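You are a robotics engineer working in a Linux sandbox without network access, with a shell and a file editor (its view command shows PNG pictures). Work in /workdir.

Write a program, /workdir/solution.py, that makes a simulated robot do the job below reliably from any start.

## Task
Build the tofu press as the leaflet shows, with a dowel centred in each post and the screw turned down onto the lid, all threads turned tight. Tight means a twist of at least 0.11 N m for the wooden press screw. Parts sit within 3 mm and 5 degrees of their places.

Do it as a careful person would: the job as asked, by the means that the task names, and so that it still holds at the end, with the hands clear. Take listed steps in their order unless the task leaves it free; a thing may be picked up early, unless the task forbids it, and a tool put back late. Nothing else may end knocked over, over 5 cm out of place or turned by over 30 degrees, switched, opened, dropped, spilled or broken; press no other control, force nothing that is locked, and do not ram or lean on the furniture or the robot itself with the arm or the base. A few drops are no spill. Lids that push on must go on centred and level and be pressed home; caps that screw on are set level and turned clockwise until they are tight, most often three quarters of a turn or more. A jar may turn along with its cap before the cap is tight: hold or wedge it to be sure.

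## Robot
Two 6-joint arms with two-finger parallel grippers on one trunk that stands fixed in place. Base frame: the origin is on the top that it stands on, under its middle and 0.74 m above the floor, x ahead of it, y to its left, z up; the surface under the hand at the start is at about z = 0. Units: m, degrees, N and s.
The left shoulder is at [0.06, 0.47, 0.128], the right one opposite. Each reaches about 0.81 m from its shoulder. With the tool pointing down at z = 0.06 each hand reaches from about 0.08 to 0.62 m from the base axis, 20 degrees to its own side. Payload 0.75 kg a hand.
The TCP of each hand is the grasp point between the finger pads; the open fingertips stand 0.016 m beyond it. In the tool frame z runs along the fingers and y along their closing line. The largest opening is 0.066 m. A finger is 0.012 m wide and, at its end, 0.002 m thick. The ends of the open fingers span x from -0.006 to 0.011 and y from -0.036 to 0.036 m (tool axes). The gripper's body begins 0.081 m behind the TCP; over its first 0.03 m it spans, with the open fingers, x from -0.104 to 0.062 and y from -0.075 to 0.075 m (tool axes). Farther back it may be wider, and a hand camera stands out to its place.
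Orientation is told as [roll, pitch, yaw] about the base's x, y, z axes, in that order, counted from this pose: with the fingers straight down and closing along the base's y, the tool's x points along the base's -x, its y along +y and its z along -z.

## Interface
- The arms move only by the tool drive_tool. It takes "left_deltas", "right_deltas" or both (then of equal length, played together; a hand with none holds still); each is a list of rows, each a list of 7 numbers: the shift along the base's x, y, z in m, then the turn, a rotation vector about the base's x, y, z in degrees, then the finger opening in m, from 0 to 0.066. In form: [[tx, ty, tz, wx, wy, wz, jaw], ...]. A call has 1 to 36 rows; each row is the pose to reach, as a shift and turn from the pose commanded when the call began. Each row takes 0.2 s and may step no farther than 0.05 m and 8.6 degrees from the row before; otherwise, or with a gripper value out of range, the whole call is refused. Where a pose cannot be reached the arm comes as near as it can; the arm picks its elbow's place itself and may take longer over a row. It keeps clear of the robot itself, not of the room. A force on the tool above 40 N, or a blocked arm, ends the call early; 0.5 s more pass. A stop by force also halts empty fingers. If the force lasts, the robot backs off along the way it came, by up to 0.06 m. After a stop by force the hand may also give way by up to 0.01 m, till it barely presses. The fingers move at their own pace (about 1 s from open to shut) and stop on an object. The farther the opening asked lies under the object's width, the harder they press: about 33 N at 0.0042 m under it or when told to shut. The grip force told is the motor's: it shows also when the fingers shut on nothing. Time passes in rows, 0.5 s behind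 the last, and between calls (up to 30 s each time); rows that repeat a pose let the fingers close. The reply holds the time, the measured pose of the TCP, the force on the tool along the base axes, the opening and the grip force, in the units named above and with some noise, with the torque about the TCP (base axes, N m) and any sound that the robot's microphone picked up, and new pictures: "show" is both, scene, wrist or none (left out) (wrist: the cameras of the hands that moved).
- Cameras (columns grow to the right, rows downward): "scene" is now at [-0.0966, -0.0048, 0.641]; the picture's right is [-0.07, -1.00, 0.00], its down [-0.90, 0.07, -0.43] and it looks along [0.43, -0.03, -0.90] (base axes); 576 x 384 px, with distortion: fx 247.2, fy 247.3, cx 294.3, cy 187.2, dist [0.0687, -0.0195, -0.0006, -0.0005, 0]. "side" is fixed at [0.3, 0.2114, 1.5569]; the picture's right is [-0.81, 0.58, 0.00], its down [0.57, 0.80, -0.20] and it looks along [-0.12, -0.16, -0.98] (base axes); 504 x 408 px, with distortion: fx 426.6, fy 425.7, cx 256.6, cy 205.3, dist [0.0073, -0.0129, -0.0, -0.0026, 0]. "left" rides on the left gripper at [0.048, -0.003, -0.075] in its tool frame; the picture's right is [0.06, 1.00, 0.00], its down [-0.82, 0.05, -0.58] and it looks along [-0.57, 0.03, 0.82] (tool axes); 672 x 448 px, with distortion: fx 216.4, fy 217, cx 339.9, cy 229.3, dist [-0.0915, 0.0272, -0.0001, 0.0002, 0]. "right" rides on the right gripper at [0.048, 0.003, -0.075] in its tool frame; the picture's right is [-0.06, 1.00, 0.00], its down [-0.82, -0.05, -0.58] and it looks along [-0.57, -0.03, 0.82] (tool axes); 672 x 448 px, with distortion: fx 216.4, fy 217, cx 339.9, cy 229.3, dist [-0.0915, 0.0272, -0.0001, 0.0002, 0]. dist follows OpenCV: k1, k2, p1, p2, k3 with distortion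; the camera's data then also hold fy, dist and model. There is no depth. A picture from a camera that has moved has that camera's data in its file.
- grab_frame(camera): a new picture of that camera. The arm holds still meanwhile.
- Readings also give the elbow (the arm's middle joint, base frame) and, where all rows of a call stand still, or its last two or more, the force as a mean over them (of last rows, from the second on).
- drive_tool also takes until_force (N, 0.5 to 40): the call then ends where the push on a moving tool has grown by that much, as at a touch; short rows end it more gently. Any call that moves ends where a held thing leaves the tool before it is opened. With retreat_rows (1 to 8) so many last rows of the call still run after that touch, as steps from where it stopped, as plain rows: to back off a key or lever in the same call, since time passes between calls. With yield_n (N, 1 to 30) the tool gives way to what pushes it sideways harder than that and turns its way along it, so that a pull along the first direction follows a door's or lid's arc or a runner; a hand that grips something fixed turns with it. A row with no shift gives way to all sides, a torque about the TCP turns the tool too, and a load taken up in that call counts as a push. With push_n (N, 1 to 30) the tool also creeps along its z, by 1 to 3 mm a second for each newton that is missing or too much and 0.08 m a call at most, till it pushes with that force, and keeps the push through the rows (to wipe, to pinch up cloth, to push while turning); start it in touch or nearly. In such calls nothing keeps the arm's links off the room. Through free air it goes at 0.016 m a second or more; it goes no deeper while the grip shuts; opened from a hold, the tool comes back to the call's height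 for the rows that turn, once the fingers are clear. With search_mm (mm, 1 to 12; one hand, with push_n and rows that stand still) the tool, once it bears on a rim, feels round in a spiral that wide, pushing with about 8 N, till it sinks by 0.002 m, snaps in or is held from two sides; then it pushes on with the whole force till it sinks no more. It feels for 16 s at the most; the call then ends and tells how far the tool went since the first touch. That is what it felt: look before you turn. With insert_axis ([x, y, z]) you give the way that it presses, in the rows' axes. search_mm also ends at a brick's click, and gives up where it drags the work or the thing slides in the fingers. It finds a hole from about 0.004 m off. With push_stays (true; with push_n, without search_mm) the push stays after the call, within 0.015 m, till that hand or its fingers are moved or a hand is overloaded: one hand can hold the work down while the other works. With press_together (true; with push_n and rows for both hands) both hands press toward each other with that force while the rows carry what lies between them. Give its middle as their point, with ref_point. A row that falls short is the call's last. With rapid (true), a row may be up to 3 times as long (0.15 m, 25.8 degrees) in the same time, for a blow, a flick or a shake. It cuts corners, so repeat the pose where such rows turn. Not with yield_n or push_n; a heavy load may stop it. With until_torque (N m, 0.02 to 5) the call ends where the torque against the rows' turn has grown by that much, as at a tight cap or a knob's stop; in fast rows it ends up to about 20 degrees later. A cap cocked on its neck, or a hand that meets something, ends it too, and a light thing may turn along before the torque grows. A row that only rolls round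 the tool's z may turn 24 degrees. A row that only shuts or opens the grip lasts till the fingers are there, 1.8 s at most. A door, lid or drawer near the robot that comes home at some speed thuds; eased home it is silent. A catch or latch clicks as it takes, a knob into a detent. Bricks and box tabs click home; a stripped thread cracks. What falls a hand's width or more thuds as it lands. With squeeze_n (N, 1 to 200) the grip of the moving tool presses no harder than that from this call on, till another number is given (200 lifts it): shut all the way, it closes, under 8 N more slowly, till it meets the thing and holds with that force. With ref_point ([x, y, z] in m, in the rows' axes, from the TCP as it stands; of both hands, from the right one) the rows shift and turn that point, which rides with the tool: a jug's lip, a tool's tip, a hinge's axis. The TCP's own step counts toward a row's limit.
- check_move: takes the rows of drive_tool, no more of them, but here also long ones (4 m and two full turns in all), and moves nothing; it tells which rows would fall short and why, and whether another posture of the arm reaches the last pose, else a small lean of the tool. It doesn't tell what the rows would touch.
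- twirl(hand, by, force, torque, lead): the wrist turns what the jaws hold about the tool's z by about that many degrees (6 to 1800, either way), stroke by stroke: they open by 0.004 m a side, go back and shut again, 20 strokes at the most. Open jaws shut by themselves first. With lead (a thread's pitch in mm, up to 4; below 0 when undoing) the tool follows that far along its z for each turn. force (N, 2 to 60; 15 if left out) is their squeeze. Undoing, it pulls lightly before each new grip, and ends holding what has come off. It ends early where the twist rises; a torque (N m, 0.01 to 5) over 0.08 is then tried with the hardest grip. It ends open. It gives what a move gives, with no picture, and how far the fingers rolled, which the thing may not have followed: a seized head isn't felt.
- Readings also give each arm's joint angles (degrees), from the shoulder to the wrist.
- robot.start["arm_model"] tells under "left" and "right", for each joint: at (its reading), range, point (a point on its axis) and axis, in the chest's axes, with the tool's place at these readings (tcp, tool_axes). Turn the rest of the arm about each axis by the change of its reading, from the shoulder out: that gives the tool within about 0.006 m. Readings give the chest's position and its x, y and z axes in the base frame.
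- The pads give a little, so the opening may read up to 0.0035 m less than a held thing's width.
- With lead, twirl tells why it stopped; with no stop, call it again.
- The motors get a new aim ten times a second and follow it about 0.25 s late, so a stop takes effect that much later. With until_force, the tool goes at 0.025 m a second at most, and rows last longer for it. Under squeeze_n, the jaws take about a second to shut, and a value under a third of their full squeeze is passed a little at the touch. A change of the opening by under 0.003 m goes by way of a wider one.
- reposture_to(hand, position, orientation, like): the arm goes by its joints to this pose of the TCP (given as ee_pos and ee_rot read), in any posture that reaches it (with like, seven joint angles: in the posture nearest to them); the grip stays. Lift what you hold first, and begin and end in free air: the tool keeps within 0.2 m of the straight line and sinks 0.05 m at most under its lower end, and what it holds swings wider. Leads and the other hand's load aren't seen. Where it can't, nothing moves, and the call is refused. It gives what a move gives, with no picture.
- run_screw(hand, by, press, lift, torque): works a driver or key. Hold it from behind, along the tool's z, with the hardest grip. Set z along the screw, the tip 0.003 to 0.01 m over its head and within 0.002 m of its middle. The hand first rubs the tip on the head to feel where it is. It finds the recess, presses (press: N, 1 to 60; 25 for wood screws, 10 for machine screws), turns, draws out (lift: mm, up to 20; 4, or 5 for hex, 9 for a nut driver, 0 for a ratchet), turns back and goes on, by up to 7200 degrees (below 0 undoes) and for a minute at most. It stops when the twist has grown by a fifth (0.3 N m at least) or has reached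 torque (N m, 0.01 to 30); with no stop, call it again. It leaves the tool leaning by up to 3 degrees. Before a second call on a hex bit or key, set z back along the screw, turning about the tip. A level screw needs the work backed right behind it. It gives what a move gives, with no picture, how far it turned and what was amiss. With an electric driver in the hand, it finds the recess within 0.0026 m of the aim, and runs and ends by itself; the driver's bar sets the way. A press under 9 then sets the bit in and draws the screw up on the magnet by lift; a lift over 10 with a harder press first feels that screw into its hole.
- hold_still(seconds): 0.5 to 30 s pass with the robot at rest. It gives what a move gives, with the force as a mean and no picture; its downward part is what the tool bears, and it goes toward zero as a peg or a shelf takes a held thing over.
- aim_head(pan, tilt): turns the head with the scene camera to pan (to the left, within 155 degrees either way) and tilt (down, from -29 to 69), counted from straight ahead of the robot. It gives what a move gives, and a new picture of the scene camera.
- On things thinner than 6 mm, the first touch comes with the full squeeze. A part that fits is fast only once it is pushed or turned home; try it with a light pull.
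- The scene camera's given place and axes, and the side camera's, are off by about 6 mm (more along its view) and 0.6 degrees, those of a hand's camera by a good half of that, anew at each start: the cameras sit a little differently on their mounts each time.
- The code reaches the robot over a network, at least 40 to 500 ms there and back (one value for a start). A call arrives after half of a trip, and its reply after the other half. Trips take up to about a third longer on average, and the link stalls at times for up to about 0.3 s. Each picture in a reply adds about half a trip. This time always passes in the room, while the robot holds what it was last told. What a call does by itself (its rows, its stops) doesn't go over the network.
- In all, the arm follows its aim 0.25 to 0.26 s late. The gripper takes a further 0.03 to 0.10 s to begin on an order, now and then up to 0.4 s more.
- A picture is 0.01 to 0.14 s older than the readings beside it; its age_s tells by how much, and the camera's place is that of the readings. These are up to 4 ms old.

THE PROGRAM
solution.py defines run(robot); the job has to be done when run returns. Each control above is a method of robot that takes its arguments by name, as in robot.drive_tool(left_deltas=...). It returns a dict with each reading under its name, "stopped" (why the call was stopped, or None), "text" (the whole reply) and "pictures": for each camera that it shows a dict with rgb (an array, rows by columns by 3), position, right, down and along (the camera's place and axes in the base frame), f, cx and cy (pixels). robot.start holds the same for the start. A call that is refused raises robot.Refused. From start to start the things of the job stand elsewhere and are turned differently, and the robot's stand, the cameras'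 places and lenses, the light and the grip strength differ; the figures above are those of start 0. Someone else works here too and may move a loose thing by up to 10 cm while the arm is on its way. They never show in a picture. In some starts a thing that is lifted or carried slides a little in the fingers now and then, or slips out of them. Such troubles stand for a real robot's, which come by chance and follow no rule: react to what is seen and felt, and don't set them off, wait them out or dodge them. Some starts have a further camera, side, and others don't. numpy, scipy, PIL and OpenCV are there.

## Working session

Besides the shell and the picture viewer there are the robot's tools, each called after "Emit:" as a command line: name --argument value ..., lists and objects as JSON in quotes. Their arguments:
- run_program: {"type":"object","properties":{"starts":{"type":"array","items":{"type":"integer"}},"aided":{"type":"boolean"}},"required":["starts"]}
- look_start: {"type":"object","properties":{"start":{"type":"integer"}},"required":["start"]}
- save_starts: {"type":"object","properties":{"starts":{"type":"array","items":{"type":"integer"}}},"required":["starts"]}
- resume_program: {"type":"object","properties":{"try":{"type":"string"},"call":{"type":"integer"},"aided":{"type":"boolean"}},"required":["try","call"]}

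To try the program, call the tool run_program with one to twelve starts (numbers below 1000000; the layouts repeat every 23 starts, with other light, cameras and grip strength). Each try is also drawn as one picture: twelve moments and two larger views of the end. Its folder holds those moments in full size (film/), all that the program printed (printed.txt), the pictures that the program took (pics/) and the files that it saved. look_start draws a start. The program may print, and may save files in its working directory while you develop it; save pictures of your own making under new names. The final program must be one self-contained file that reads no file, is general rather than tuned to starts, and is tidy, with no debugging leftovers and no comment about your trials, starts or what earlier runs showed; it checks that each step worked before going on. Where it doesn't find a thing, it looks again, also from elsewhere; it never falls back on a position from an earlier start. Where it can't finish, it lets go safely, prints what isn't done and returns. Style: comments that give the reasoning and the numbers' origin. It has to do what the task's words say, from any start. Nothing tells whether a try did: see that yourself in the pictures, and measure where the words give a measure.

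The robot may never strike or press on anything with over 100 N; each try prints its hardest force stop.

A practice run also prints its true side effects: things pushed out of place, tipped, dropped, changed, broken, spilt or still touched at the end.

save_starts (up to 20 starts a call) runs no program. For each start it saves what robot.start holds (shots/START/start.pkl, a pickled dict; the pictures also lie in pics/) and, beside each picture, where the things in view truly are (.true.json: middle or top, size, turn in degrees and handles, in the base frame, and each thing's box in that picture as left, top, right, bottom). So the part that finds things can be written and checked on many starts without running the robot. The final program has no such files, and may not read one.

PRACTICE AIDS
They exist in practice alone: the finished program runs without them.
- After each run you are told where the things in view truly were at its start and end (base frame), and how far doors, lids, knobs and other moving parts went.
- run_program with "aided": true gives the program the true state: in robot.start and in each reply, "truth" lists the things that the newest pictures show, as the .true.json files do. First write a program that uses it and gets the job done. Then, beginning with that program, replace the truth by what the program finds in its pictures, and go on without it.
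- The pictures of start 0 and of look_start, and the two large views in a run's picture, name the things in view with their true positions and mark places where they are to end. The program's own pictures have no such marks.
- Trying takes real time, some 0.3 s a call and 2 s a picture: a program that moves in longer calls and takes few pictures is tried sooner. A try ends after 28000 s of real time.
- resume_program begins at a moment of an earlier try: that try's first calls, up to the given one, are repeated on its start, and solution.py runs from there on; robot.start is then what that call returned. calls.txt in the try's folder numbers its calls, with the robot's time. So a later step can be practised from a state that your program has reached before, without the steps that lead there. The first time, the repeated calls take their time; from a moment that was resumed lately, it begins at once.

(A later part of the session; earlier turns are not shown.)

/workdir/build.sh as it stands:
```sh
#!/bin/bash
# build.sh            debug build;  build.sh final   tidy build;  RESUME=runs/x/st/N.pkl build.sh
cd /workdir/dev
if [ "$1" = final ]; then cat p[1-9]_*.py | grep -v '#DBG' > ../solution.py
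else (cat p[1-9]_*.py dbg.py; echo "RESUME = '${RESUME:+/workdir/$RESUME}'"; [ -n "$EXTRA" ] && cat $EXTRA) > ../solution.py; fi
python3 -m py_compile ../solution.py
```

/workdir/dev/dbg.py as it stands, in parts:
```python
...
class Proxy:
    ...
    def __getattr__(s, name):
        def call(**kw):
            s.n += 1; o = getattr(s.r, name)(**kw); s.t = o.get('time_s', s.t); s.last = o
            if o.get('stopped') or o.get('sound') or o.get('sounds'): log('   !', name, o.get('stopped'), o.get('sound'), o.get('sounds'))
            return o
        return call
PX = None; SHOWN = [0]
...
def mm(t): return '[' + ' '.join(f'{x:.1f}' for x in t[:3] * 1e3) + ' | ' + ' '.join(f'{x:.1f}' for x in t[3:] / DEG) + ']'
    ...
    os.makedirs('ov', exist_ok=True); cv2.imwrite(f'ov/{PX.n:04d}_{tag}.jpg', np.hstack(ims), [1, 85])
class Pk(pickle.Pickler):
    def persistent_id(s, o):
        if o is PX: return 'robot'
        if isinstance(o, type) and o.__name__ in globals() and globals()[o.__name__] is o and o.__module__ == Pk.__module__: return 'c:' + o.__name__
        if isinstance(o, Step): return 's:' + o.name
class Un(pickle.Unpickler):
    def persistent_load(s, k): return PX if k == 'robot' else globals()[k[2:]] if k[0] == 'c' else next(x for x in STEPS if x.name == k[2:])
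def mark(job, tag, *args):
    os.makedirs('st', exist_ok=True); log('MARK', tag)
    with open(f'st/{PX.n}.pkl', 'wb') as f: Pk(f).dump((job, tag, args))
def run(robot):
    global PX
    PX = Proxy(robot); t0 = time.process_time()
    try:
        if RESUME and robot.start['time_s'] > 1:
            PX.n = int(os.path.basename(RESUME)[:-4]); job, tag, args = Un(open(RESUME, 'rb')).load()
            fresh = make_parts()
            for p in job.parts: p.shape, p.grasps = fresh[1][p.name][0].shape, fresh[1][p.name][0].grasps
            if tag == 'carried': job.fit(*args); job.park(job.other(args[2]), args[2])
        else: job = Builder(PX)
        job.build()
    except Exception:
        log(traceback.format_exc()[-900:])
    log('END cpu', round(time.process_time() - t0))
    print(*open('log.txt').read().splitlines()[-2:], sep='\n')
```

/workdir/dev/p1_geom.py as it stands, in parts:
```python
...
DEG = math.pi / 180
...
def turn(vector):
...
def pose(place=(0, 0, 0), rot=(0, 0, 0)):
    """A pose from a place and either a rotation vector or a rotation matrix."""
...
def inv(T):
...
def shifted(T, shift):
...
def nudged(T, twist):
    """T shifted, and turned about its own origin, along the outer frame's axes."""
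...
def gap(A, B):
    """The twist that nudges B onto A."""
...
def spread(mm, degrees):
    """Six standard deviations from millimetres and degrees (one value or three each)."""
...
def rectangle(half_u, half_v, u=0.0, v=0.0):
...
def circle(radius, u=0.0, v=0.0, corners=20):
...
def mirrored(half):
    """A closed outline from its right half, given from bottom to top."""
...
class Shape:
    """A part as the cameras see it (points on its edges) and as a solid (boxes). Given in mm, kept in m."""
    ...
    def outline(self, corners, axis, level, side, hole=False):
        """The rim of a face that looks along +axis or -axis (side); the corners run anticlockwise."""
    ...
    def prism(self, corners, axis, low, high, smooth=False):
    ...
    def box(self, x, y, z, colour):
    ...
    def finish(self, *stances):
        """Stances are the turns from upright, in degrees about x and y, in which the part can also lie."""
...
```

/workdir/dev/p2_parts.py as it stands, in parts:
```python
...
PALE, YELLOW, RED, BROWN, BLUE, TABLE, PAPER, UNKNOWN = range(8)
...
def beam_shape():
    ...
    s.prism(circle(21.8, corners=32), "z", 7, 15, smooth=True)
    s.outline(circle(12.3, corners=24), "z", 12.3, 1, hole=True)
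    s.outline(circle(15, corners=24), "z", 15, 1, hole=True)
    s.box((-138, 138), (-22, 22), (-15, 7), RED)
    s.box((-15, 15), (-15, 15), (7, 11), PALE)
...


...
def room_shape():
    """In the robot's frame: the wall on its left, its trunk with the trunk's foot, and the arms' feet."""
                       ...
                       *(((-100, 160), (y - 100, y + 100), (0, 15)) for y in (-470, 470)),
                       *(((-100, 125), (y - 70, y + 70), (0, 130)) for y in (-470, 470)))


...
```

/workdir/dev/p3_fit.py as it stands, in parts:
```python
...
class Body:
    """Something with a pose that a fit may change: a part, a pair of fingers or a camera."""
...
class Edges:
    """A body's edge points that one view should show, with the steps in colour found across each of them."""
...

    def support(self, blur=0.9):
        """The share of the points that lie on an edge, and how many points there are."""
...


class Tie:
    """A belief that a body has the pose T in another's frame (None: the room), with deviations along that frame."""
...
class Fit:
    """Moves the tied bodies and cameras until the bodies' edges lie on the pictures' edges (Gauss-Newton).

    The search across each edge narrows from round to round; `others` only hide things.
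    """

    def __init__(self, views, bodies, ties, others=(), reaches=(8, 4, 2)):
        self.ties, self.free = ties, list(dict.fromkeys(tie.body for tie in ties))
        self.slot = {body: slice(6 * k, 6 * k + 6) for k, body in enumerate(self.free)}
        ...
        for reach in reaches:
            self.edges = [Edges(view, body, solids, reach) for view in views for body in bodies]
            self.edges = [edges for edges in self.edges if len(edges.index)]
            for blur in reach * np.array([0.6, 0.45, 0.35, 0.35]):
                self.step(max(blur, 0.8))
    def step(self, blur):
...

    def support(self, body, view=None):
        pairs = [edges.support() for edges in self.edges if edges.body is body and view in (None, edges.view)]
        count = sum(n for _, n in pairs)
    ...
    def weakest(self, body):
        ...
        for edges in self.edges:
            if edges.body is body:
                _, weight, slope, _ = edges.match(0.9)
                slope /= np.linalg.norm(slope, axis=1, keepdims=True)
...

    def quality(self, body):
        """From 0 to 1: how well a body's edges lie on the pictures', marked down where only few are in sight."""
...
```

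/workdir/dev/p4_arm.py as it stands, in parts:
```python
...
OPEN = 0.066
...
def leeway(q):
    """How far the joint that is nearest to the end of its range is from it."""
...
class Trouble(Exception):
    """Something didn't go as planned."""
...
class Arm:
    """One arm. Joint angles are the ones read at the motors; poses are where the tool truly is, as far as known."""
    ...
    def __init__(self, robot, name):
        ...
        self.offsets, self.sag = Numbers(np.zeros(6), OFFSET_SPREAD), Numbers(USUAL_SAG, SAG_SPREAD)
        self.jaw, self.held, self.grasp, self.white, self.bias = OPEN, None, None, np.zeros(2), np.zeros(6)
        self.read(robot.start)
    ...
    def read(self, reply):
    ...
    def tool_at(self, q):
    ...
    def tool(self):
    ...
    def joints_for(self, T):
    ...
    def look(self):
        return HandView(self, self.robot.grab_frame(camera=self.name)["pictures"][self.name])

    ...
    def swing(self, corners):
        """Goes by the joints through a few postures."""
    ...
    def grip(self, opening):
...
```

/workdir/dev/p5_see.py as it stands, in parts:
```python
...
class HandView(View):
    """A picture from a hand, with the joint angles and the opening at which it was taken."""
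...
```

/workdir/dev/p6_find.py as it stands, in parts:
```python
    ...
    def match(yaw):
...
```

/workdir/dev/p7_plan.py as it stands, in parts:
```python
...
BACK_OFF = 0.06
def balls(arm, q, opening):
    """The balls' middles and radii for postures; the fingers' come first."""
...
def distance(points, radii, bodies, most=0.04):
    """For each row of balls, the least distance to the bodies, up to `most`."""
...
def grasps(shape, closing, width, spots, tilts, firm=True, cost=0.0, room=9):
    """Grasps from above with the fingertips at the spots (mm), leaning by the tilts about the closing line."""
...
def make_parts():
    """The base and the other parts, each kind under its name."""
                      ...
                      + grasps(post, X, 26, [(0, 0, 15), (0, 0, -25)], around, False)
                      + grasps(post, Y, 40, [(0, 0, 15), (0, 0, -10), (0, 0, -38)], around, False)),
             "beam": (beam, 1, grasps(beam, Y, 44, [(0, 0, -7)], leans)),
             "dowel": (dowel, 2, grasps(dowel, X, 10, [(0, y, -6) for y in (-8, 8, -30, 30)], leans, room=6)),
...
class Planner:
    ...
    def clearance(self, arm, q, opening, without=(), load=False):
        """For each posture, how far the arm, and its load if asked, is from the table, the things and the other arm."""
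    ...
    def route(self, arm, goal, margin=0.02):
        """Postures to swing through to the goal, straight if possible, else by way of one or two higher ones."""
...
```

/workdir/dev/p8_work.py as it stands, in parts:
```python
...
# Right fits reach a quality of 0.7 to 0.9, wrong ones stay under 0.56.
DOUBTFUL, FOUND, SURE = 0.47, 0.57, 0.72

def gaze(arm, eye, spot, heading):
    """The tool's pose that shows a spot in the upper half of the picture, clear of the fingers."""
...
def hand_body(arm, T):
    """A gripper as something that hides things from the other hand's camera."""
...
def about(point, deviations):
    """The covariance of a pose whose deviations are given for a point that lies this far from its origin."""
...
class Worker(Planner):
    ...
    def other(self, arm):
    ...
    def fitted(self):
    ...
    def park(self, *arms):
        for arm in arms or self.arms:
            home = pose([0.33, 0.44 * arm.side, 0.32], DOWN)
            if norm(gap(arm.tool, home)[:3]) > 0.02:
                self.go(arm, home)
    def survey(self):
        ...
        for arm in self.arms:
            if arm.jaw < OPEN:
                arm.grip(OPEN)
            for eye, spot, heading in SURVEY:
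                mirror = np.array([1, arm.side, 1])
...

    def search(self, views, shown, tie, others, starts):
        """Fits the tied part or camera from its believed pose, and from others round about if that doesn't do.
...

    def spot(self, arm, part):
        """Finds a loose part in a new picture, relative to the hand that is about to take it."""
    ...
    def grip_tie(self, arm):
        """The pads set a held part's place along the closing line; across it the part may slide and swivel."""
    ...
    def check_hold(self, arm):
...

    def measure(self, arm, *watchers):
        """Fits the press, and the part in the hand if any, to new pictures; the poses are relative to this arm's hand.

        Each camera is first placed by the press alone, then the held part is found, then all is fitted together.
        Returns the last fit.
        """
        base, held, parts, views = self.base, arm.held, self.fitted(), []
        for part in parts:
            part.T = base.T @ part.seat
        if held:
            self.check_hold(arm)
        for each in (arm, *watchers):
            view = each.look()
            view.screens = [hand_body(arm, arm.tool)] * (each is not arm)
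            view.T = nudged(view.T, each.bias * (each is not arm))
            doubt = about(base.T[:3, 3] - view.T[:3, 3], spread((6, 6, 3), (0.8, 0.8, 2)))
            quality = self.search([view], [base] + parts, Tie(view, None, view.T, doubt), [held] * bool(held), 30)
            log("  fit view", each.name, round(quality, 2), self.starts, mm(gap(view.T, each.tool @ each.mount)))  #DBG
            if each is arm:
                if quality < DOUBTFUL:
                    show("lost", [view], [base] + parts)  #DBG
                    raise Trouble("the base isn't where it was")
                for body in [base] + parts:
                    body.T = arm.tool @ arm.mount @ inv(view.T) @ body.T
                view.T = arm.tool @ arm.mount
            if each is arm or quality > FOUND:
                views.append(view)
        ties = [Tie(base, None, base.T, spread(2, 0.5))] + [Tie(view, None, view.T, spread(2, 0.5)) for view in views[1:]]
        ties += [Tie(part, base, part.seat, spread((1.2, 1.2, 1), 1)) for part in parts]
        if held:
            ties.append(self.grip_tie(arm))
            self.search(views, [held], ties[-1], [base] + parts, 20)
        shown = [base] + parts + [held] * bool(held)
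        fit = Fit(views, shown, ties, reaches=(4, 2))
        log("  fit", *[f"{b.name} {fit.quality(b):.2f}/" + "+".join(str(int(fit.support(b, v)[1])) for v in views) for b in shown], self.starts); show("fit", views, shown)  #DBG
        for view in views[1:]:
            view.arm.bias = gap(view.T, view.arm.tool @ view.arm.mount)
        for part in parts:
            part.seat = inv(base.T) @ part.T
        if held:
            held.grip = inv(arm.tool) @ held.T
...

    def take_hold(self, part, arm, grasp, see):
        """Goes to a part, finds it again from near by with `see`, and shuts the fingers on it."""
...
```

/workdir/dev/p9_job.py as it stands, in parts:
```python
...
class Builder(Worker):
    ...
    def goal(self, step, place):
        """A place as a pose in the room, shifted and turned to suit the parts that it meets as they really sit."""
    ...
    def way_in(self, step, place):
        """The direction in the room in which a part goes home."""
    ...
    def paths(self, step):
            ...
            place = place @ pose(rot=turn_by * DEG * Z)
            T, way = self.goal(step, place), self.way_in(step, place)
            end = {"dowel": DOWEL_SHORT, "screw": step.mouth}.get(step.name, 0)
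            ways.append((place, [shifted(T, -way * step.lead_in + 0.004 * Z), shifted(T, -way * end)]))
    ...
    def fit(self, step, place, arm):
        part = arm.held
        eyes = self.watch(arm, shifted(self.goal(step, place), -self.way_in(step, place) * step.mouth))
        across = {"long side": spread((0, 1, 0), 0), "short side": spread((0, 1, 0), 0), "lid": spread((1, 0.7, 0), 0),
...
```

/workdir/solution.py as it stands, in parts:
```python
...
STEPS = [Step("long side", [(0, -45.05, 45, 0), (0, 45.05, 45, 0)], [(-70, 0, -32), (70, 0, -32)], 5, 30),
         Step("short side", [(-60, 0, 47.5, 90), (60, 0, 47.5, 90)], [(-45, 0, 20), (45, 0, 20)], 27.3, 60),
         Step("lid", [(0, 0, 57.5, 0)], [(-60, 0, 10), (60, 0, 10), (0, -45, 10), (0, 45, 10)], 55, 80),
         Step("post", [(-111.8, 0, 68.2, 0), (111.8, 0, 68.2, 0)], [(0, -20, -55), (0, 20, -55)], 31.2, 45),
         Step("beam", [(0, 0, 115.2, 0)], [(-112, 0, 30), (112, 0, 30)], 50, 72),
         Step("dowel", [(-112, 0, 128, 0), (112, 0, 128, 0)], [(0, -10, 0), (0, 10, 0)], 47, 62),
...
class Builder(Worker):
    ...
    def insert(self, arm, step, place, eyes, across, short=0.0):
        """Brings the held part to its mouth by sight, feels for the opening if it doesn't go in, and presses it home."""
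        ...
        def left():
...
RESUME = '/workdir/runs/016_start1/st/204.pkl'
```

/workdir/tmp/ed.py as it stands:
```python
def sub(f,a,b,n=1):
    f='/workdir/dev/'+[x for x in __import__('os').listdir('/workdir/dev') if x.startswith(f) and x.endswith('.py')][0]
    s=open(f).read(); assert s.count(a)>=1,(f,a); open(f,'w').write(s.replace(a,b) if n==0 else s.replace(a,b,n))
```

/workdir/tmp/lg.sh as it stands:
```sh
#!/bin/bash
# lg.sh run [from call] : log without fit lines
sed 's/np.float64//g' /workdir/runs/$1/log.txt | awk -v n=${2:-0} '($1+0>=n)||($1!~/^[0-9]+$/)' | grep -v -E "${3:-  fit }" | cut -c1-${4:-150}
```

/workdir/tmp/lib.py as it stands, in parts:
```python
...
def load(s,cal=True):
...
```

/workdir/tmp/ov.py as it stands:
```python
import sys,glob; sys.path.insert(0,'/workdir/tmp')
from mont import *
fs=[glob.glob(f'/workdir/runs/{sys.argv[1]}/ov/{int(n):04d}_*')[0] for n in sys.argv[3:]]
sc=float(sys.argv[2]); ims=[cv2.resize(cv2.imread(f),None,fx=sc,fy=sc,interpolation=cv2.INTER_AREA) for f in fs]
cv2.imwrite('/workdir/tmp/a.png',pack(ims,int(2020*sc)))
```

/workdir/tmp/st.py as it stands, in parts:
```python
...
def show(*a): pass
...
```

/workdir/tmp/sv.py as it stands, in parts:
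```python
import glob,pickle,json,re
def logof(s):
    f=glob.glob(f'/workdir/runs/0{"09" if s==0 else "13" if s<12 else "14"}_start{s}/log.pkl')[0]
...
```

View /workdir/tmp/a.png

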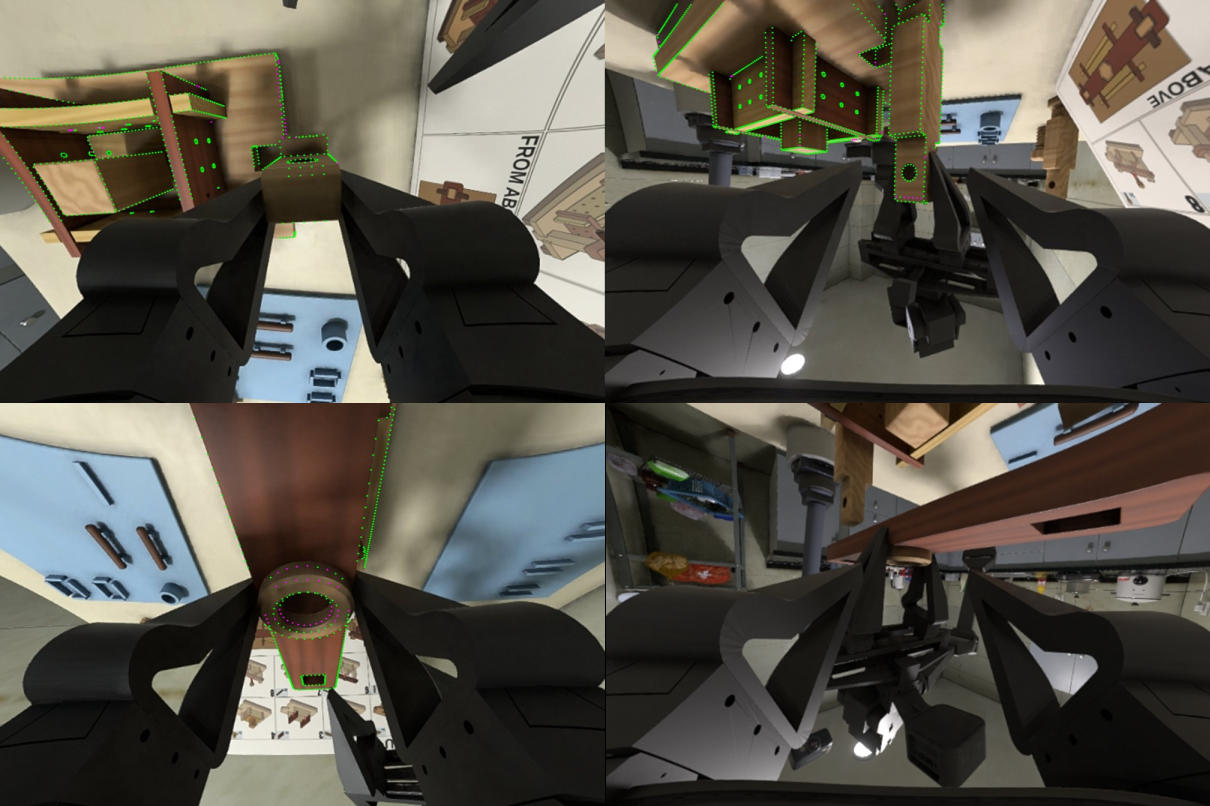

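```bash
cd /workdir; python3 - <<'EOF'
exec(open('tmp/ed.py').read())
sub('p3_','''    The search across each edge narrows from round to round; `others` only hide things.
    """

    def __init__(self, views, bodies, ties, others=(), reaches=(8, 4, 2)):''','''    The search across each edge narrows from round to round; `others` only hide things.
    With `across`, a set of bodies and cameras, only what is seen from inside the set to outside or back counts.
    """

    def __init__(self, views, bodies, ties, others=(), reaches=(8, 4, 2), across=None):''')
sub('p3_',"""            self.edges = [Edges(view, body, solids, reach) for view in views for body in bodies]
""","""            self.edges = [Edges(view, body, solids, reach) for view in views for body in bodies
                          if across is None or (view in across) != (body in across)]
""")
sub('p3_',"""    def support(self, body, view=None):
        pairs = [edges.support() for edges in self.edges if edges.body is body and view in (None, edges.view)]""","""    def support(self, body=None, view=None):
        pairs = [edges.support() for edges in self.edges if body in (None, edges.body) and view in (None, edges.view)]""")
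sub('p3_',"""            if edges.body is body:
                _, weight""","""            if body in (None, edges.body):
                _, weight""")
sub('p3_',"def quality(self, body):","def quality(self, body=None):")
sub('p3_','''    def support(self, blur=0.9):''','''    def information(self, origin):
        """How much these points would tell of a twist about the origin, were they all found to within a pixel."""
        _, _, slope, points = self.match(1)
        slope = np.c_[slope, np.cross(points - origin, slope)]
        return slope.T @ (self.share[:, None] * slope)

    def support(self, blur=0.9):''')
sub('p4_',"""        return HandView(self, self.robot.grab_frame(camera=self.name)["pictures"][self.name])""","""        self.view = HandView(self, self.robot.grab_frame(camera=self.name)["pictures"][self.name])
        return self.view""")
sub('p4_',"self.jaw, self.held, self.grasp, self.white, self.bias = OPEN, None, None, np.zeros(2), np.zeros(6)","self.jaw, self.held, self.grasp, self.view = OPEN, None, None, None\n        self.white, self.bias = np.zeros(2), np.zeros(6)")
s=open('dev/p8_work.py').read()
a=s.index("    def search(self"); b=s.index("    def spot(self")
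s=s[:a]+'''    def search(self, views, shown, tie, others, starts, riders=()):
        """Fits the tied part or camera from its believed pose, and from others round about if that doesn't do.

        The riders move with it. Returns the quality of the best fit.
        """
        body, believed, best = tie.body, tie.body.T, (-1, None)
        ties = [Tie(rider, body, inv(body.T) @ rider.T, spread(0.02, 0.01)) for rider in riders]

        def move(T):
            body.T = T
            for each in ties:
                each.body.T = T @ each.T

        frame = np.kron(np.eye(2), np.eye(3) if tie.parent is None else tie.parent.T[:3, :3])
        twists = self.chance.multivariate_normal(np.zeros(6), np.linalg.inv(tie.weight), starts) @ frame.T
        for k, twist in enumerate(twists):
            move(nudged(believed, twist * np.clip((k - 1) / 4, 0, 1.5)))
            fit = Fit(views, shown, [tie] + ties, others, (12, 6, 3, 2) if k else (5, 3, 2), {body, *riders})
            best = max(best, (fit.quality(), body.T), key=lambda pair: pair[0])
            if best[0] > SURE + 0.06 - 0.015 * k:
                break
        move(best[1] if best[0] > DOUBTFUL else believed)
        self.starts = k  #DBG
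        return best[0]

'''+s[b:]
a=s.index("    def measure(self"); b=s.index("    def take_hold(self")
s=s[:a]+'''    def measure(self, arm, *watchers):
        """Fits the press, and the part in the hand if any, to new pictures; the poses are relative to this arm's hand.

        A watcher is placed by the press, a held part by its own hand's camera, and that hand by all that shows
        it against the press. Then all is fitted together. Returns that fit.
        """
        base, parts, held = self.base, self.fitted(), [arm.held] * bool(arm.held)
        press, views = [base] + parts, [arm.look()]
        for part in parts:
            part.T = base.T @ part.seat

        def camera_tie(view):
            return Tie(view, None, view.T, about(base.T[:3, 3] - view.T[:3, 3], spread((6, 6, 3), (0.8, 0.8, 2))))

        if held:
            self.check_hold(arm)
        for watcher in watchers:
            view = watcher.look()
            view.T, view.screens = nudged(view.T, watcher.bias), [hand_body(arm, arm.tool)]
            quality = self.search([view], press, camera_tie(view), held, 30)
            log("  fit watcher", round(quality, 2), self.starts, mm(gap(view.T, watcher.tool @ watcher.mount)))  #DBG
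            if quality > FOUND:
                views.append(view)
            else: show("lost", [view], press)  #DBG
        own = views[0]
        if held:
            quality = self.search([own], held, self.grip_tie(arm), press, 16)
            log("  fit held", round(quality, 2), self.starts, mm(gap(inv(arm.tool) @ arm.held.T, arm.held.grip)))  #DBG
        quality = self.search(views, press + held, camera_tie(own), [], 30, held)
        log("  fit own", round(quality, 2), self.starts, mm(gap(own.T, arm.tool @ arm.mount)))  #DBG
        if quality < DOUBTFUL:
            show("lost", views, press + held)  #DBG
            raise Trouble("the press isn't where it was")
        back = arm.tool @ arm.mount @ inv(own.T)
        for body in press + held + views:
            body.T = back @ body.T
        ties = [Tie(body, None, body.T, spread(2, 0.5)) for body in [base] + views[1:]]
        ties += [Tie(part, base, part.seat, spread((1, 1, 0.7), 0.7)) for part in parts]
        fit = Fit(views, press + held, ties + [self.grip_tie(arm) for _ in held], reaches=(4, 2))
        log("  fit", *[f"{b.name[:5]} {fit.quality(b):.2f}/" + "+".join(str(int(fit.support(b, v)[1])) for v in views) for b in press + held]); show("fit", views, press + held)  #DBG
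        for view in views[1:]:
            view.arm.bias = gap(view.T, view.arm.tool @ view.arm.mount)
        for part in parts:
            part.seat = inv(base.T) @ part.T
        for part in held:
            part.grip = inv(arm.tool) @ part.T
        return fit

    def watch(self, arm, part, grip, poses):
        """Puts the other hand where its camera best shows a part against the press, at the last of the poses through
        which this hand will take it. Returns the watchers: that hand or none."""
        watcher, T, press = self.other(arm), poses[-1], [self.base] + [each for each in self.fitted() if each is not part]
        tools = []
        for bearing, rise, reach, roll, drop in itertools.product(range(0, 360, 20), (15, 30, 50), (0.17, 0.23),
                                                                  (0, -60, 60, -120, 120), (0, 0.5)):
            eye = T[:3, 3] + reach * turn(bearing * DEG * Z) @ turn(-rise * DEG * Y) @ X
            tools.append(gaze(watcher, eye, T[:3, 3] * (1, 1, 1 - drop), (bearing + 180 + roll) * DEG))
        q, now = watcher.joints_for(np.array(tools)), arm.q
        q = q[leeway(q) > 4 * DEG]
        working = [each @ inv(grip) @ pose(-back * Z) for each in poses for back in (0, BACK_OFF)]
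        for arm.q in [now, *arm.joints_for(np.array(working))]:
            q = q[self.clearance(watcher, q, OPEN) > 0.025] if len(q) else q
        arm.q = now
        moving = [Body(each, part.shape) for each in poses]
        q = q[distance(*balls(watcher, q, OPEN), moving) > 0.025] if len(q) else q

        def knowledge(view, tool):
            """What a camera would tell of the press and of the part."""
            view.T, bodies = tool @ view.arm.mount, press + moving[-1:]
            each = [Edges(view, body, bodies, 0).information(T[:3, 3]) for body in bodies]
            return sum(each[:-1]) + np.diag(1 / spread(30, 10) ** 2), each[-1] + np.diag(1 / spread(30, 10) ** 2)

        def joined(a, b):
            return np.linalg.inv(np.linalg.inv(a) + np.linalg.inv(b))

        own, view = joined(*knowledge(copy.copy(arm.view), T @ inv(grip))), copy.copy(watcher.view)
        view.screens = [hand_body(arm, T @ inv(grip))]
        q = self.chance.permutation(q)[:90]
        # A turn counts by how far it moves a point 80 mm out.
        doubts = [np.diag(np.linalg.inv(0.3 * own + joined(*knowledge(view, watcher.tool_at(each))))) @ np.repeat([1, 0.08 ** 2], 3)
                  for each in q]
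        for k in np.argsort(doubts)[:4]:
            try:
                watcher.jaw, watcher.bias = OPEN, np.zeros(6)
                watcher.swing(self.route(watcher, q[k]))
                log("watch", len(q), round(doubts[k] ** 0.5 * 1e3, 2), q[k] / DEG)  #DBG
                return [watcher]
            except Trouble:
                pass
        return []

'''+s[b:]
open('dev/p8_work.py','w').write(s)
sub('p9_',"eyes = self.watch(arm, shifted(self.goal(step, place), -self.way_in(step, place) * step.mouth))","T, way = self.goal(step, place), self.way_in(step, place)\n        eyes = self.watch(arm, part, part.grip, [part.T, T, shifted(T, -way * step.mouth)])")
sub('p8_',"""        for arm in arms or self.arms:
""","""        for arm in arms or self.arms:
            arm.jaw = arm.jaw if arm.held else OPEN
""")
sub('p8_',"""            if arm.jaw < OPEN:
                arm.grip(OPEN)
""","")
sub('p2_',"""*(((-100, 125), (y - 70, y + 70), (0, 130)) for y in (-470, 470)))""","""*(((-100, 130), (y - 70, y + 70), (0, 80)) for y in (-470, 470)),
                       *(((-100, 105), (y - 55, y + 55), (0, 150)) for y in (-470, 470)))""")
sub('p7_',"""grasps(beam, Y, 44, [(0, 0, -7)], leans)),""","""grasps(beam, Y, 44, [(0, 0, -9)], leans) + grasps(beam, Y, 44, [(0, 0, -5)], leans, cost=0.5, room=4)),""")
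sub('p7_',"""[(0, 0, 15), (0, 0, -10), (0, 0, -38)], around, False)),""","""[(0, 0, 15), (0, 0, -10), (0, 0, -38), (0, 0, -75)], around, False)),""")
sub('dbg',"class Pk(","""_follow = Arm.follow
def follow(self, path, pressing=False):
    r = dict(n=PX.n, h=self.name, q0=self.q, c0=self.command, path=path[-3:], first=path[0], held=self.held and self.held.name, pressing=pressing); _follow(self, path, pressing); r.update(q=self.q, c=self.command)
    with open('follow.pkl', 'ab') as f: pickle.dump(r, f)
Arm.follow = follow
class Pk(""")
sub('dbg',"            fresh = make_parts()\n","            fresh = make_parts(); job.fixtures[0].shape = room_shape()\n            for a in job.arms: a.view = getattr(a, 'view', None) or HandView(a, pickle.load(open('/workdir/shots/0/start.pkl', 'rb'))['pictures'][a.name])\n")
EOF
grep -n "MARK" runs/017_start1/log.txt; RESUME=runs/017_start1/st/308.pkl ./build.sh; python3 tmp/x2.py 9 12 15 19 22 > tmp/o2.txt 2>&1 &
```

```text
1:204 0s MARK surveyed
2:204 0s MARK lid
8:214 429s MARK carried
29:233 462s MARK post
35:243 481s MARK carried
60:268 526s MARK post
67:281 554s MARK carried
92:308 619s MARK beam
98:318 639s MARK carried
```

Emit:
resume_program --try "017_start1" --call 308

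```text
start 1: the program ran to its end; ended at 658 s after 19 calls; force stops 0; side effects: tofu beam is still touched; picture: runs/018_start1/film.png
truly, at the start (base frame, m): tofu press base middle [0.359, 0.014, 0.02], turned 119.0 degrees; long mould side middle [0.475, 0.433, 0.04], turned -89.0 degrees; short mould side middle [0.35, 0.442, 0.038], turned -89.0 degrees; press post middle [0.293, -0.412, 0.092], turned -38.0 degrees; beam dowel middle [0.338, -0.24, 0.024], turned -97.0 degrees; long mould side middle [0.415, 0.432, 0.04], turned -89.0 degrees; short mould side middle [0.29, 0.441, 0.038], turned -89.0 degrees; press post middle [0.552, -0.248, 0.082], turned -127.0 degrees; beam dowel middle [0.329, -0.309, 0.024], turned -97.0 degrees; mould lid middle [0.166, 0.327, 0.038], turned 50.0 degrees; press beam middle [0.218, -0.379, 0.033], turned -92.0 degrees; wooden press screw middle [0.54, -0.411, 0.039], turned 32.0 degrees; blue draining board middle [0.381, 0.377, 0.011], turned -89.0 degrees; tofu press leaflet middle [0.625, 0.015, 0.133], turned -90.0 degrees; blue draining board middle [0.34, -0.342, 0.018], turned -97.0 degrees
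truly, at the end (base frame, m): tofu press base middle [0.26, 0.0, 0.02], turned -180.0 degrees; long mould side middle [0.26, 0.044, 0.065], turned 0.0 degrees; short mould side middle [0.2, -0.002, 0.068], turned -90.0 degrees; press post middle [0.377, 0.001, 0.088], turned 1.0 degrees; beam dowel middle [0.338, -0.24, 0.024], turned -97.0 degrees; long mould side middle [0.26, -0.046, 0.065], turned 0.0 degrees; short mould side middle [0.321, -0.001, 0.068], turned 90.0 degrees; press post middle [0.147, 0.0, 0.088], turned 0.0 degrees; beam dowel middle [0.329, -0.309, 0.024], turned -97.0 degrees; mould lid middle [0.261, -0.002, 0.078], turned -180.0 degrees; press beam middle [0.272, 0.012, 0.186], turned 0.0 degrees; wooden press screw middle [0.54, -0.411, 0.039], turned 32.0 degrees; tofu press leaflet middle [0.625, 0.015, 0.133], turned -90.0 degrees; blue draining board middle [0.384, 0.378, 0.011], turned -90.0 degrees; blue draining board middle [0.34, -0.342, 0.018], turned -97.0 degrees

327 658s END cpu 13
```

```bash
cd /workdir; cat tmp/o2.txt | cut -c1-160; tmp/lg.sh 018_start1 0 'MARK|spot|at grasp|^ ' 190| head -70; python3 tmp/ov.py 018_start1 0.6 $(ls runs/018_start1/ov | grep -E 'fit|lost' | cut -c1-4 | sed -n '1p;$p')
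```

```text
9 | lo:l4.9/12 lo:l4.7/12 sh:l4.8/12 sh:l4.6/12 li:l4.6/12 po:r4.8/13 NOSTOP post be:r4.4/13 do:r3.7/11 do:r3.4/11 sc:r4.8/12 9
12 via lid l | lo:l4.9/13 lo:l4.8/12 sh:l4.8/13 sh:l4.6/13 li:l4.9/12 po:r4.8/11 po:r4.3/13 be:r4.0/12 do:r3.7/12 do:r3.0/11 sc:r4.8/12 8
15 via beam r | lo:l4.9/12 lo:l4.7/12 sh:l4.9/12 sh:l4.6/12 li:l4.9/12 po:r4.7/13 via post r po:r4.3/13 be:r4.6/12 do:r3.6/11 NOSTOP dowel sc:r4.8/12 20
19 via beam r | lo:l5.0/11 lo:l4.7/13 sh:l4.7/12 sh:l4.3/11 li:l4.8/12 po:r4.8/12 po:r4.3/12 be:r4.6/12 do:r3.8/11 do:r3.7/13 sc:r4.8/13 12
22 via beam r | lo:l4.9/12 lo:l4.7/12 sh:l4.7/12 sh:l4.7/11 li:l4.7/12 po:r4.7/12 via post r po:r4.7/12 be:r4.6/13 do:r3.6/11 NOSTOP dowel sc:r4.8/12 16
308 0s PLAN beam right 4.67 cost 0.15 [  0.    0.  115.2]
316 632s grip beam 0.68 [-2.5 -0.1 0.3 | -0.2 0.1 -0.1] 0.0433
319 646s watch 68 0.55 [ -31.93   49.54   37.2   -55.45  116.04 -142.89]
321 646s   fit watcher 0.85 0 [-1.2 3.3 -1.1 | -0.7 -0.1 0.5]
321 646s   fit held 0.64 10 [-0.1 -0.0 0.1 | -0.1 0.0 0.1]
321 646s   fit own 0.65 9 [-11.2 -16.5 11.8 | 2.6 0.3 0.0]
321 646s   fit base 0.89/39+143 long  0.70/0+46 long  0.75/0+111 short 0.70/6+72 short 0.71/6+77 lid 0.81/0+89 post 0.85/0+187 post 0.76/0+100 beam 0.62/187+152
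321 646s   off [-12.8 -14.4 87.4 | 2.1 0.5 0.8]
324 651s   fit watcher 0.72 5 [9.6 17.9 -14.5 | -3.2 -0.8 0.5]
324 651s   fit held 0.63 10 [-0.2 0.1 0.0 | 0.3 0.8 -0.1]
324 651s   fit own 0.52 20 [-6.1 3.1 8.2 | -1.4 0.1 -0.3]
324 651s   fit base 0.89/46+143 long  0.25/0+35 long  0.75/0+110 short 0.81/0+73 short 0.39/0+75 lid 0.55/0+89 post 0.47/0+179 post 0.44/0+84 beam 0.58/189+209
324 651s   off [-6.8 2.2 71.6 | -1.0 0.6 -0.1]
327 658s   fit watcher 0.64 10 [13.1 17.9 -20.3 | -1.9 -1.3 0.9]
327 658s   fit held 0.63 11 [-0.4 0.0 -0.1 | 0.9 1.6 0.1]
327 658s   fit own 0.45 22 [0.0 0.0 0.0 | 0.0 0.0 0.0]
327 658s Traceback (most recent call last):
<run_path>.Trouble: the press isn't where it was

327 658s END cpu 13
```

View /workdir/tmp/a.png

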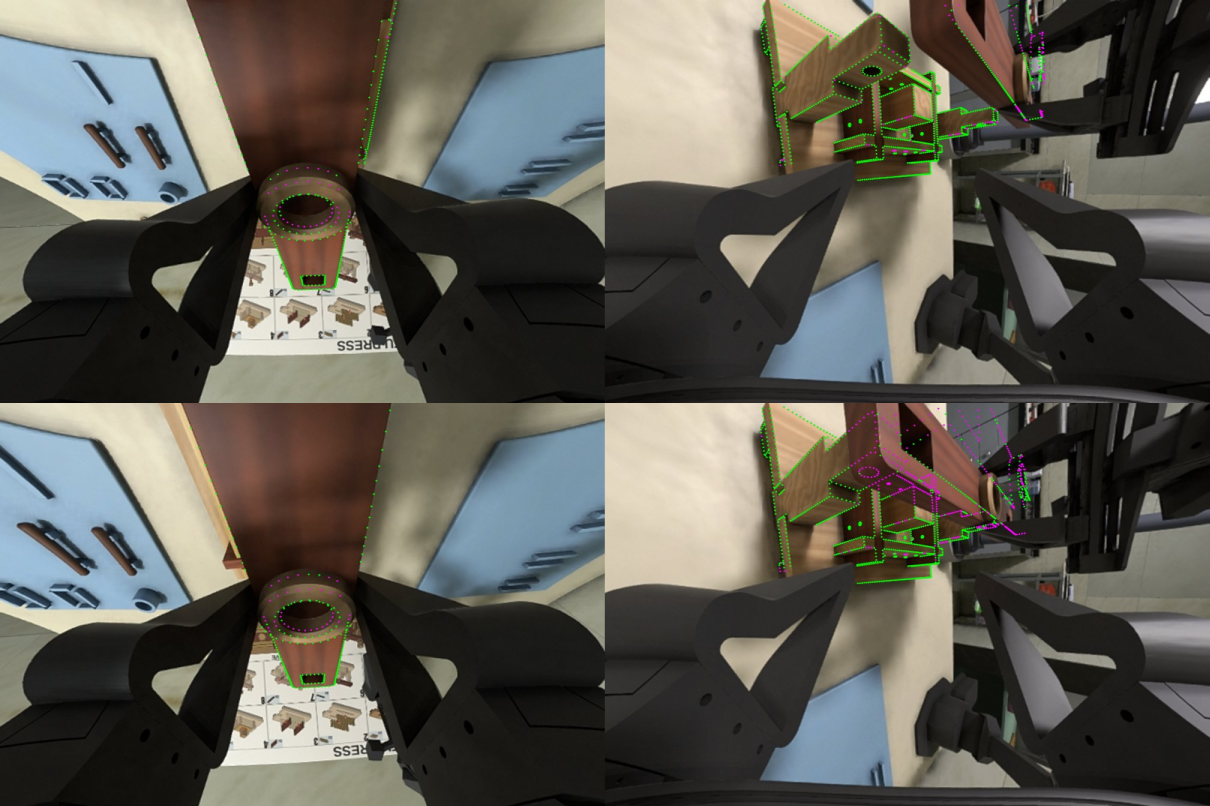

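```bash
cd /workdir; df -h . | tail -1; du -sh runs; python3 - <<'EOF'
exec(open('tmp/ed.py').read())
s=open('dev/dbg.py').read()
a=s.index("class Pk("); b=s.index("def run(")
s=s[:a]+'''class Pk(pickle.Pickler):
    def persistent_id(s, o):
        if o is PX: return 'robot'
        if isinstance(o, type) and o.__name__ in globals() and globals()[o.__name__] is o and o.__module__ == Pk.__module__: return 'c:' + o.__name__
        if isinstance(o, Step): return 's:' + o.name
        if isinstance(o, HandView): return 'none'
        for p in s.job.parts + [s.job.base]:
            if o is p.shape or o is p.grasps: return 'none'
class Un(pickle.Unpickler):
    def persistent_load(s, k): return None if k == 'none' else PX if k == 'robot' else globals()[k[2:]] if k[0] == 'c' else next(x for x in STEPS if x.name == k[2:])
def dump(job, file, *what):
    os.makedirs('st', exist_ok=True)
    with open(file, 'wb') as f: k = Pk(f); k.job = job; k.dump((job, *what))
def restore(file):
    job, tag, args = Un(open(file, 'rb')).load(); base, fresh = make_parts(); fresh['base'] = [base]; job.fixtures[0].shape = room_shape()
    for p in job.parts + [job.base]: p.shape, p.grasps = fresh[p.name][0].shape, fresh[p.name][0].grasps
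    for a in job.arms:
        w, a.width = a.width, a.width if a.held else OPEN; a.view = HandView(a, pickle.load(open('/workdir/shots/0/start.pkl', 'rb'))['pictures'][a.name]); a.width = w
    return job, tag, args
def mark(job, tag, *args):
    log('MARK', tag); dump(job, f'st/{PX.n}.pkl', tag, args)
def traced(name):
    f = getattr(Worker, name)
    def g(self, *a, **k):
        if PX.r is not None: dump(self, f'st/m{PX.n}.pkl', name, a)
        return f(self, *a, **k)
    setattr(Worker, name, g)
for _n in ('measure', 'spot', 'see_grip'): traced(_n)
'''+s[b:]
a=s.index("job, tag, args = Un(open(RESUME"); b=s.index("            if tag == 'carried'")
s=s[:a]+"job, tag, args = restore(RESUME)\n"+s[b:]
s=s.replace("s.last = o\n","""s.last = o
            with open('replies.pkl', 'ab') as f: pickle.dump((s.n, name, {k: v for k, v in kw.items() if 'deltas' not in k}, {**o, 'pictures': {c: {**p, 'rgb': int(p['rgb'][::7, ::7, :3].sum())} for c, p in o.get('pictures', {}).items()}}), f)
""")
open('dev/dbg.py','w').write(s)
EOF
cat > tmp/st.py <<'EOF'
import sys; sys.path.insert(0,'/workdir/tmp')
from mont import *
from sv import *
exec(compile(open('/workdir/solution.py').read(),'solution.py','exec'))
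def log(*a): print(*a)
_show=show
def loadall(f):
    out=[]
    with open(f,'rb') as h:
        while True:
            try: out.append(pickle.load(h))
            except EOFError: return out
_P={}
def picsof(run):
    if run not in _P:
        c=f'/workdir/runs/{run}/sums.pkl'
        if not os.path.exists(c): pickle.dump({int(cv2.imread(f)[::7,::7].sum()):f for f in glob.glob(f'/workdir/runs/{run}/pics/*.png')},open(c,'wb'))
        _P[run]=pickle.load(open(c,'rb')),{r[0]:r for r in loadall(f'/workdir/runs/{run}/replies.pkl')}
    return _P[run]
class Replay:
    r=None;t=0
    def __init__(s,run,n): s.run,s.n=run,n
    def grab_frame(s,camera):
        s.n+=1; S,R=picsof(s.run); o=dict(R[s.n][3]); o['pictures']={c:{**p,'rgb':cv2.imread(S[p['rgb']])[...,::-1]} for c,p in o['pictures'].items()}; return o
def state(run,n,m=''):
    global PX
    PX=Replay(run,n); return restore(f'/workdir/runs/{run}/st/{m}{n}.pkl')
def replay(run,n):
    J,name,a=state(run,n,'m'); os.chdir('/workdir/tmp'); return J,a,getattr(J,name)(*a)
EOF
RESUME=runs/018_start1/st/$(grep 'MARK carried' runs/018_start1/log.txt | cut -d' ' -f1).pkl ./build.sh; grep MARK runs/018_start1/log.txt; python3 - <<'EOF'
import cv2,glob
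f=sorted(glob.glob('/workdir/runs/018_start1/pics/*right.png'))[-3]; a=cv2.imread(f)[150:340,270:410]
g=sorted(glob.glob('/workdir/runs/018_start1/pics/*left.png'))[-1]; b=cv2.imread(g)[0:190,330:520]
o=cv2.imread('/workdir/runs/018_start1/ov/0321_fit.jpg')[225:510,405:615]
cv2.imwrite('/workdir/tmp/a.png',cv2.hconcat([cv2.resize(cv2.convertScaleAbs(x,alpha=k),(int(x.shape[1]*600/x.shape[0]),600),interpolation=cv2.INTER_CUBIC) for x,k in ((a,2),(o,1.3),(b,1.5))]))
EOF
```

```text
/dev/vda        252G  2.8G   79G   4% /
1.3G	runs
308 0s MARK surveyed
308 0s MARK beam
318 638s MARK carried
```

View /workdir/tmp/a.png

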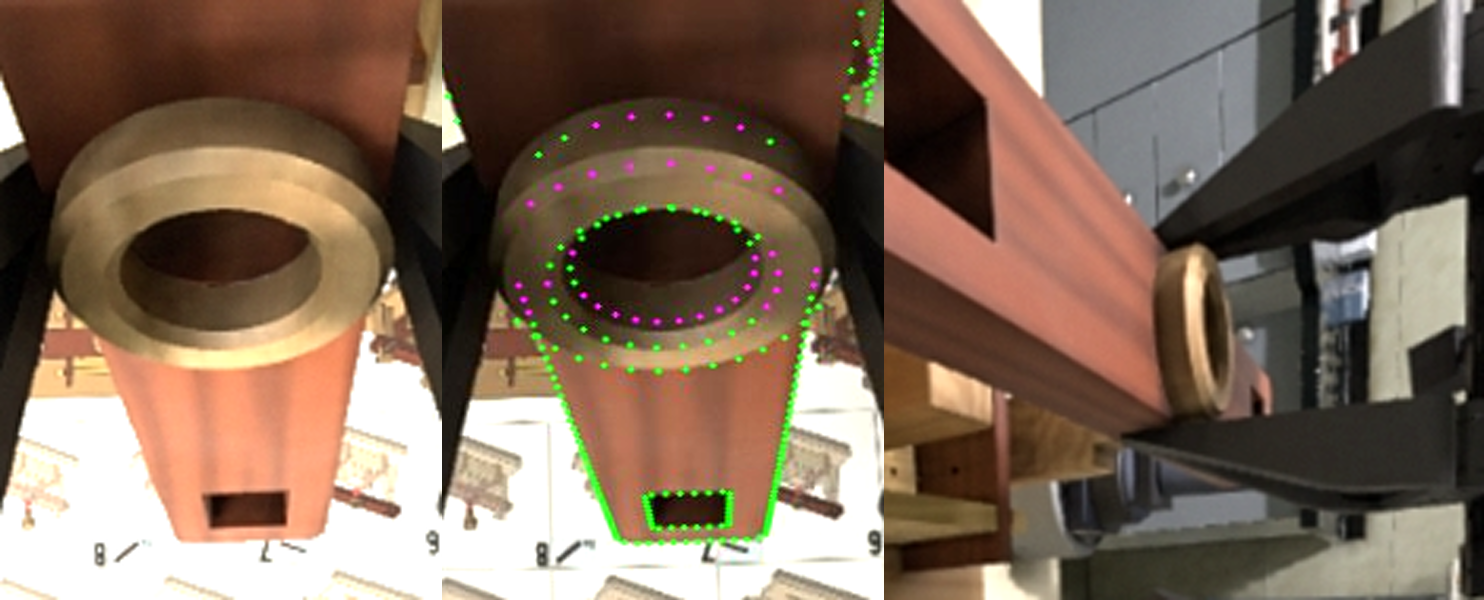

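```bash
cd /workdir; cat > tmp/y6.py <<'EOF'
exec(open('/workdir/tmp/st.py').read())
def beam(R=22,zc=13,Rt=20,Rb=13,top=15,zb=7):
    s = Shape()
    s.prism(mirrored([(136.3, -22), (140, -18.3), (140, 18.3), (136.3, 22)]), "z", -15, 7)
    for k in (-1, 1):
        s.outline(rectangle(13.8, 10.75, k * 112.2), "z", 7, 1, hole=True)
        s.outline(rectangle(13.8, 10.75, k * 112.2), "z", -15, -1, hole=True)
    s.prism(circle(R, corners=40), "z", 7, zc, smooth=True)
    s.outline(circle(Rt, corners=40), "z", top, 1, hole=True)
    s.outline(circle(Rb, corners=32), "z", top, 1, hole=True)
    s.box((-138, 138), (-22, 22), (-15, 7), RED)
    s.box((-15, 15), (-15, 15), (7, 13), PALE)
    return s.finish()
J,_,_=restore('runs/018_start1/st/318.pkl'); arm=J.arms[1]; part=arm.held
f=sorted(glob.glob('runs/018_start1/pics/*right.png'))[-3]; d=json.load(open(f[:-3]+'json')); d['rgb']=cv2.imread(f)[...,::-1]; v=HandView(arm,d)
T0=arm.tool@inv(arm.grasp.T)
def ev(p,T):
    b=Body(T,beam(**p)); f=Fit([v],[b],[Tie(b,None,T0,spread(3,2))],reaches=(4,2,2)); return f.support(b)[0],b
p=dict(R=22,zc=13,Rt=20,Rb=13,top=15); q,b=max((ev(p,T0@pose(X*d*1e-3)) for d in (-2,0,2)),key=lambda x:x[0]); print(q,mm(gap(inv(T0)@b.T,np.eye(4))))
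for it in range(3):
  for k in p:
    if k=='top': continue
    for d in (-.6,-.25,.25,.6):
        p2={**p,k:p[k]+d}; q2,b2=ev(p2,b.T)
        if q2>q+.002: p,q,b=p2,q2,b2
  print(p,q,mm(gap(inv(T0)@b.T,np.eye(4))))
os.chdir('tmp'); PX=Replay('',0); _show('x',[v],[b]); cv2.imwrite('a.png',cv2.resize(cv2.imread('ov/0000_x.jpg')[225:510,405:615],None,fx=2,fy=2,interpolation=cv2.INTER_CUBIC))
EOF
python3 tmp/y6.py
```

```text
0.7603770504113428 [-1.6 -0.1 0.6 | 0.4 -0.3 0.1]
{'R': 21.4, 'zc': 13, 'Rt': 20.6, 'Rb': 12.4, 'top': 15} 0.809710423288396 [-0.5 -0.1 0.6 | -0.4 -0.2 0.1]
{'R': 20.799999999999997, 'zc': 13, 'Rt': 21.450000000000003, 'Rb': 12.65, 'top': 15} 0.8621129717561192 [0.2 -0.1 0.5 | -0.2 -0.1 0.1]
{'R': 20.199999999999996, 'zc': 13, 'Rt': 21.700000000000003, 'Rb': 12.65, 'top': 15} 0.8879482280949941 [0.1 -0.1 0.6 | -0.2 -0.1 0.1]
```

View /workdir/tmp/a.png

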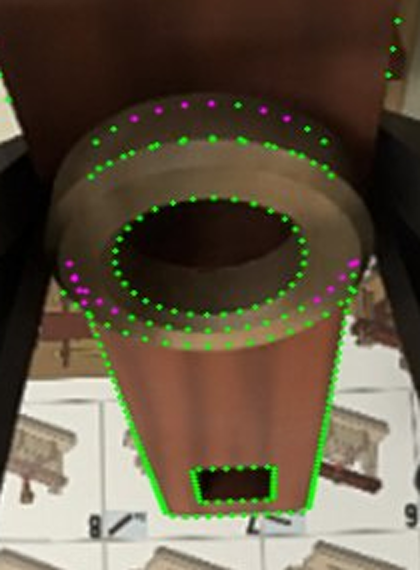

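```bash
cd /workdir; cat >> tmp/y6.py <<'EOF'
rs=np.arange(17,24.1,0.5); print('    ',*[f'{r:4.1f}' for r in rs])
for z in np.arange(6,17.1,1):
    row=[]
    for r in rs:
        s=Shape(); s.outline(circle(r,corners=60),'z',z,1,hole=True); s.box((0,1),(0,1),(-20,-19),0); s.finish(); e=Edges(v,Body(b.T,s),[],2); w=e.match(0.6)[1]; near=s.points[e.index]@(inv(b.T)@v.T)[:3,3]*[1]>s.points[e.index][:,2]*(inv(b.T)@v.T)[2,3]
        row.append(f'{int(9.9*w[near].sum()/e.share[near].sum())}/{int(9.9*w[~near].sum()/e.share[~near].sum())} ')
    print(f'{z:4.0f}',*row)
EOF
python3 tmp/y6.py | tail -13
```

```text
     17.0 17.5 18.0 18.5 19.0 19.5 20.0 20.5 21.0 21.5 22.0 22.5 23.0 23.5 24.0
   6 3/1  2/0  1/1  0/2  1/1  2/1  1/1  3/1  7/1  5/1  0/1  1/1  1/1  0/1  1/1 
   7 2/1  2/1  2/1  1/1  0/1  0/1  2/1  1/1  1/1  7/1  7/1  1/1  2/2  1/3  1/3 
   8 2/1  1/1  1/1  2/1  1/1  1/1  0/1  2/1  2/1  0/2  5/2  7/3  3/3  1/2  1/2 
   9 4/1  2/1  2/1  2/1  1/1  2/1  1/1  0/3  2/3  2/3  1/2  2/2  7/1  5/1  2/1 
  10 2/1  3/1  3/2  2/2  1/2  2/3  2/3  1/2  0/1  2/1  2/0  1/1  2/1  6/1  6/3 
  11 1/2  1/3  2/3  4/3  4/2  2/1  1/0  1/0  1/1  2/1  2/1  2/2  1/4  2/4  3/4 
  12 1/4  0/2  0/1  1/0  4/0  6/0  3/1  0/1  1/2  1/3  2/4  2/4  2/3  1/2  2/1 
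  13 1/0  1/0  0/0  0/1  0/1  2/3  6/3  6/4  1/3  0/3  0/2  1/0  2/2  2/2  1/3 
  14 2/1  2/1  1/3  1/4  0/4  0/3  0/2  4/1  7/1  4/1  0/1  1/3  1/4  2/6  2/6 
  15 0/5  1/4  3/3  2/2  1/0  0/0  0/1  0/1  0/2  7/4  7/7  0/7  0/6  0/4  1/3 
  16 0/1  0/0  0/0  2/0  4/0  1/1  0/4  0/6  0/8  0/6  3/4  8/2  5/1  0/1  0/1 
  17 0/0  0/0  0/0  0/2  0/6  5/7  4/7  0/5  0/1  0/1  0/1  0/1  6/0  8/1  2/1 
```

```bash
cd /workdir; python3 - <<'EOF'
exec(open('tmp/ed.py').read())
sub('p2_',"""    s.outline(circle(12.3, corners=24), "z", 12.3, 1, hole=True)
    s.outline(circle(15, corners=24), "z", 15, 1, hole=True)
""","""    s.outline(circle(12.6, corners=24), "z", 15, 1, hole=True)
""")
sub('p8_',"""            best = max(best, (fit.quality(), body.T), key=lambda pair: pair[0])
""","""            # A fit far from the belief has to be clearly better than a near one.
            miss = tie.miss()[0]
            best = max(best, (fit.quality() - 0.03 * math.sqrt(miss @ tie.weight @ miss), body.T), key=lambda pair: pair[0])
""")
sub('p8_',"if best[0] > SURE + 0.06 - 0.015 * k:","if best[0] > SURE - 0.012 * k:")
sub('p8_',"DOUBTFUL, FOUND, SURE = 0.47, 0.57, 0.72","DOUBTFUL, FOUND, SURE = 0.45, 0.56, 0.72")
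EOF
RESUME=runs/017_start1/st/308.pkl ./build.sh
```

```text
(no output)
```

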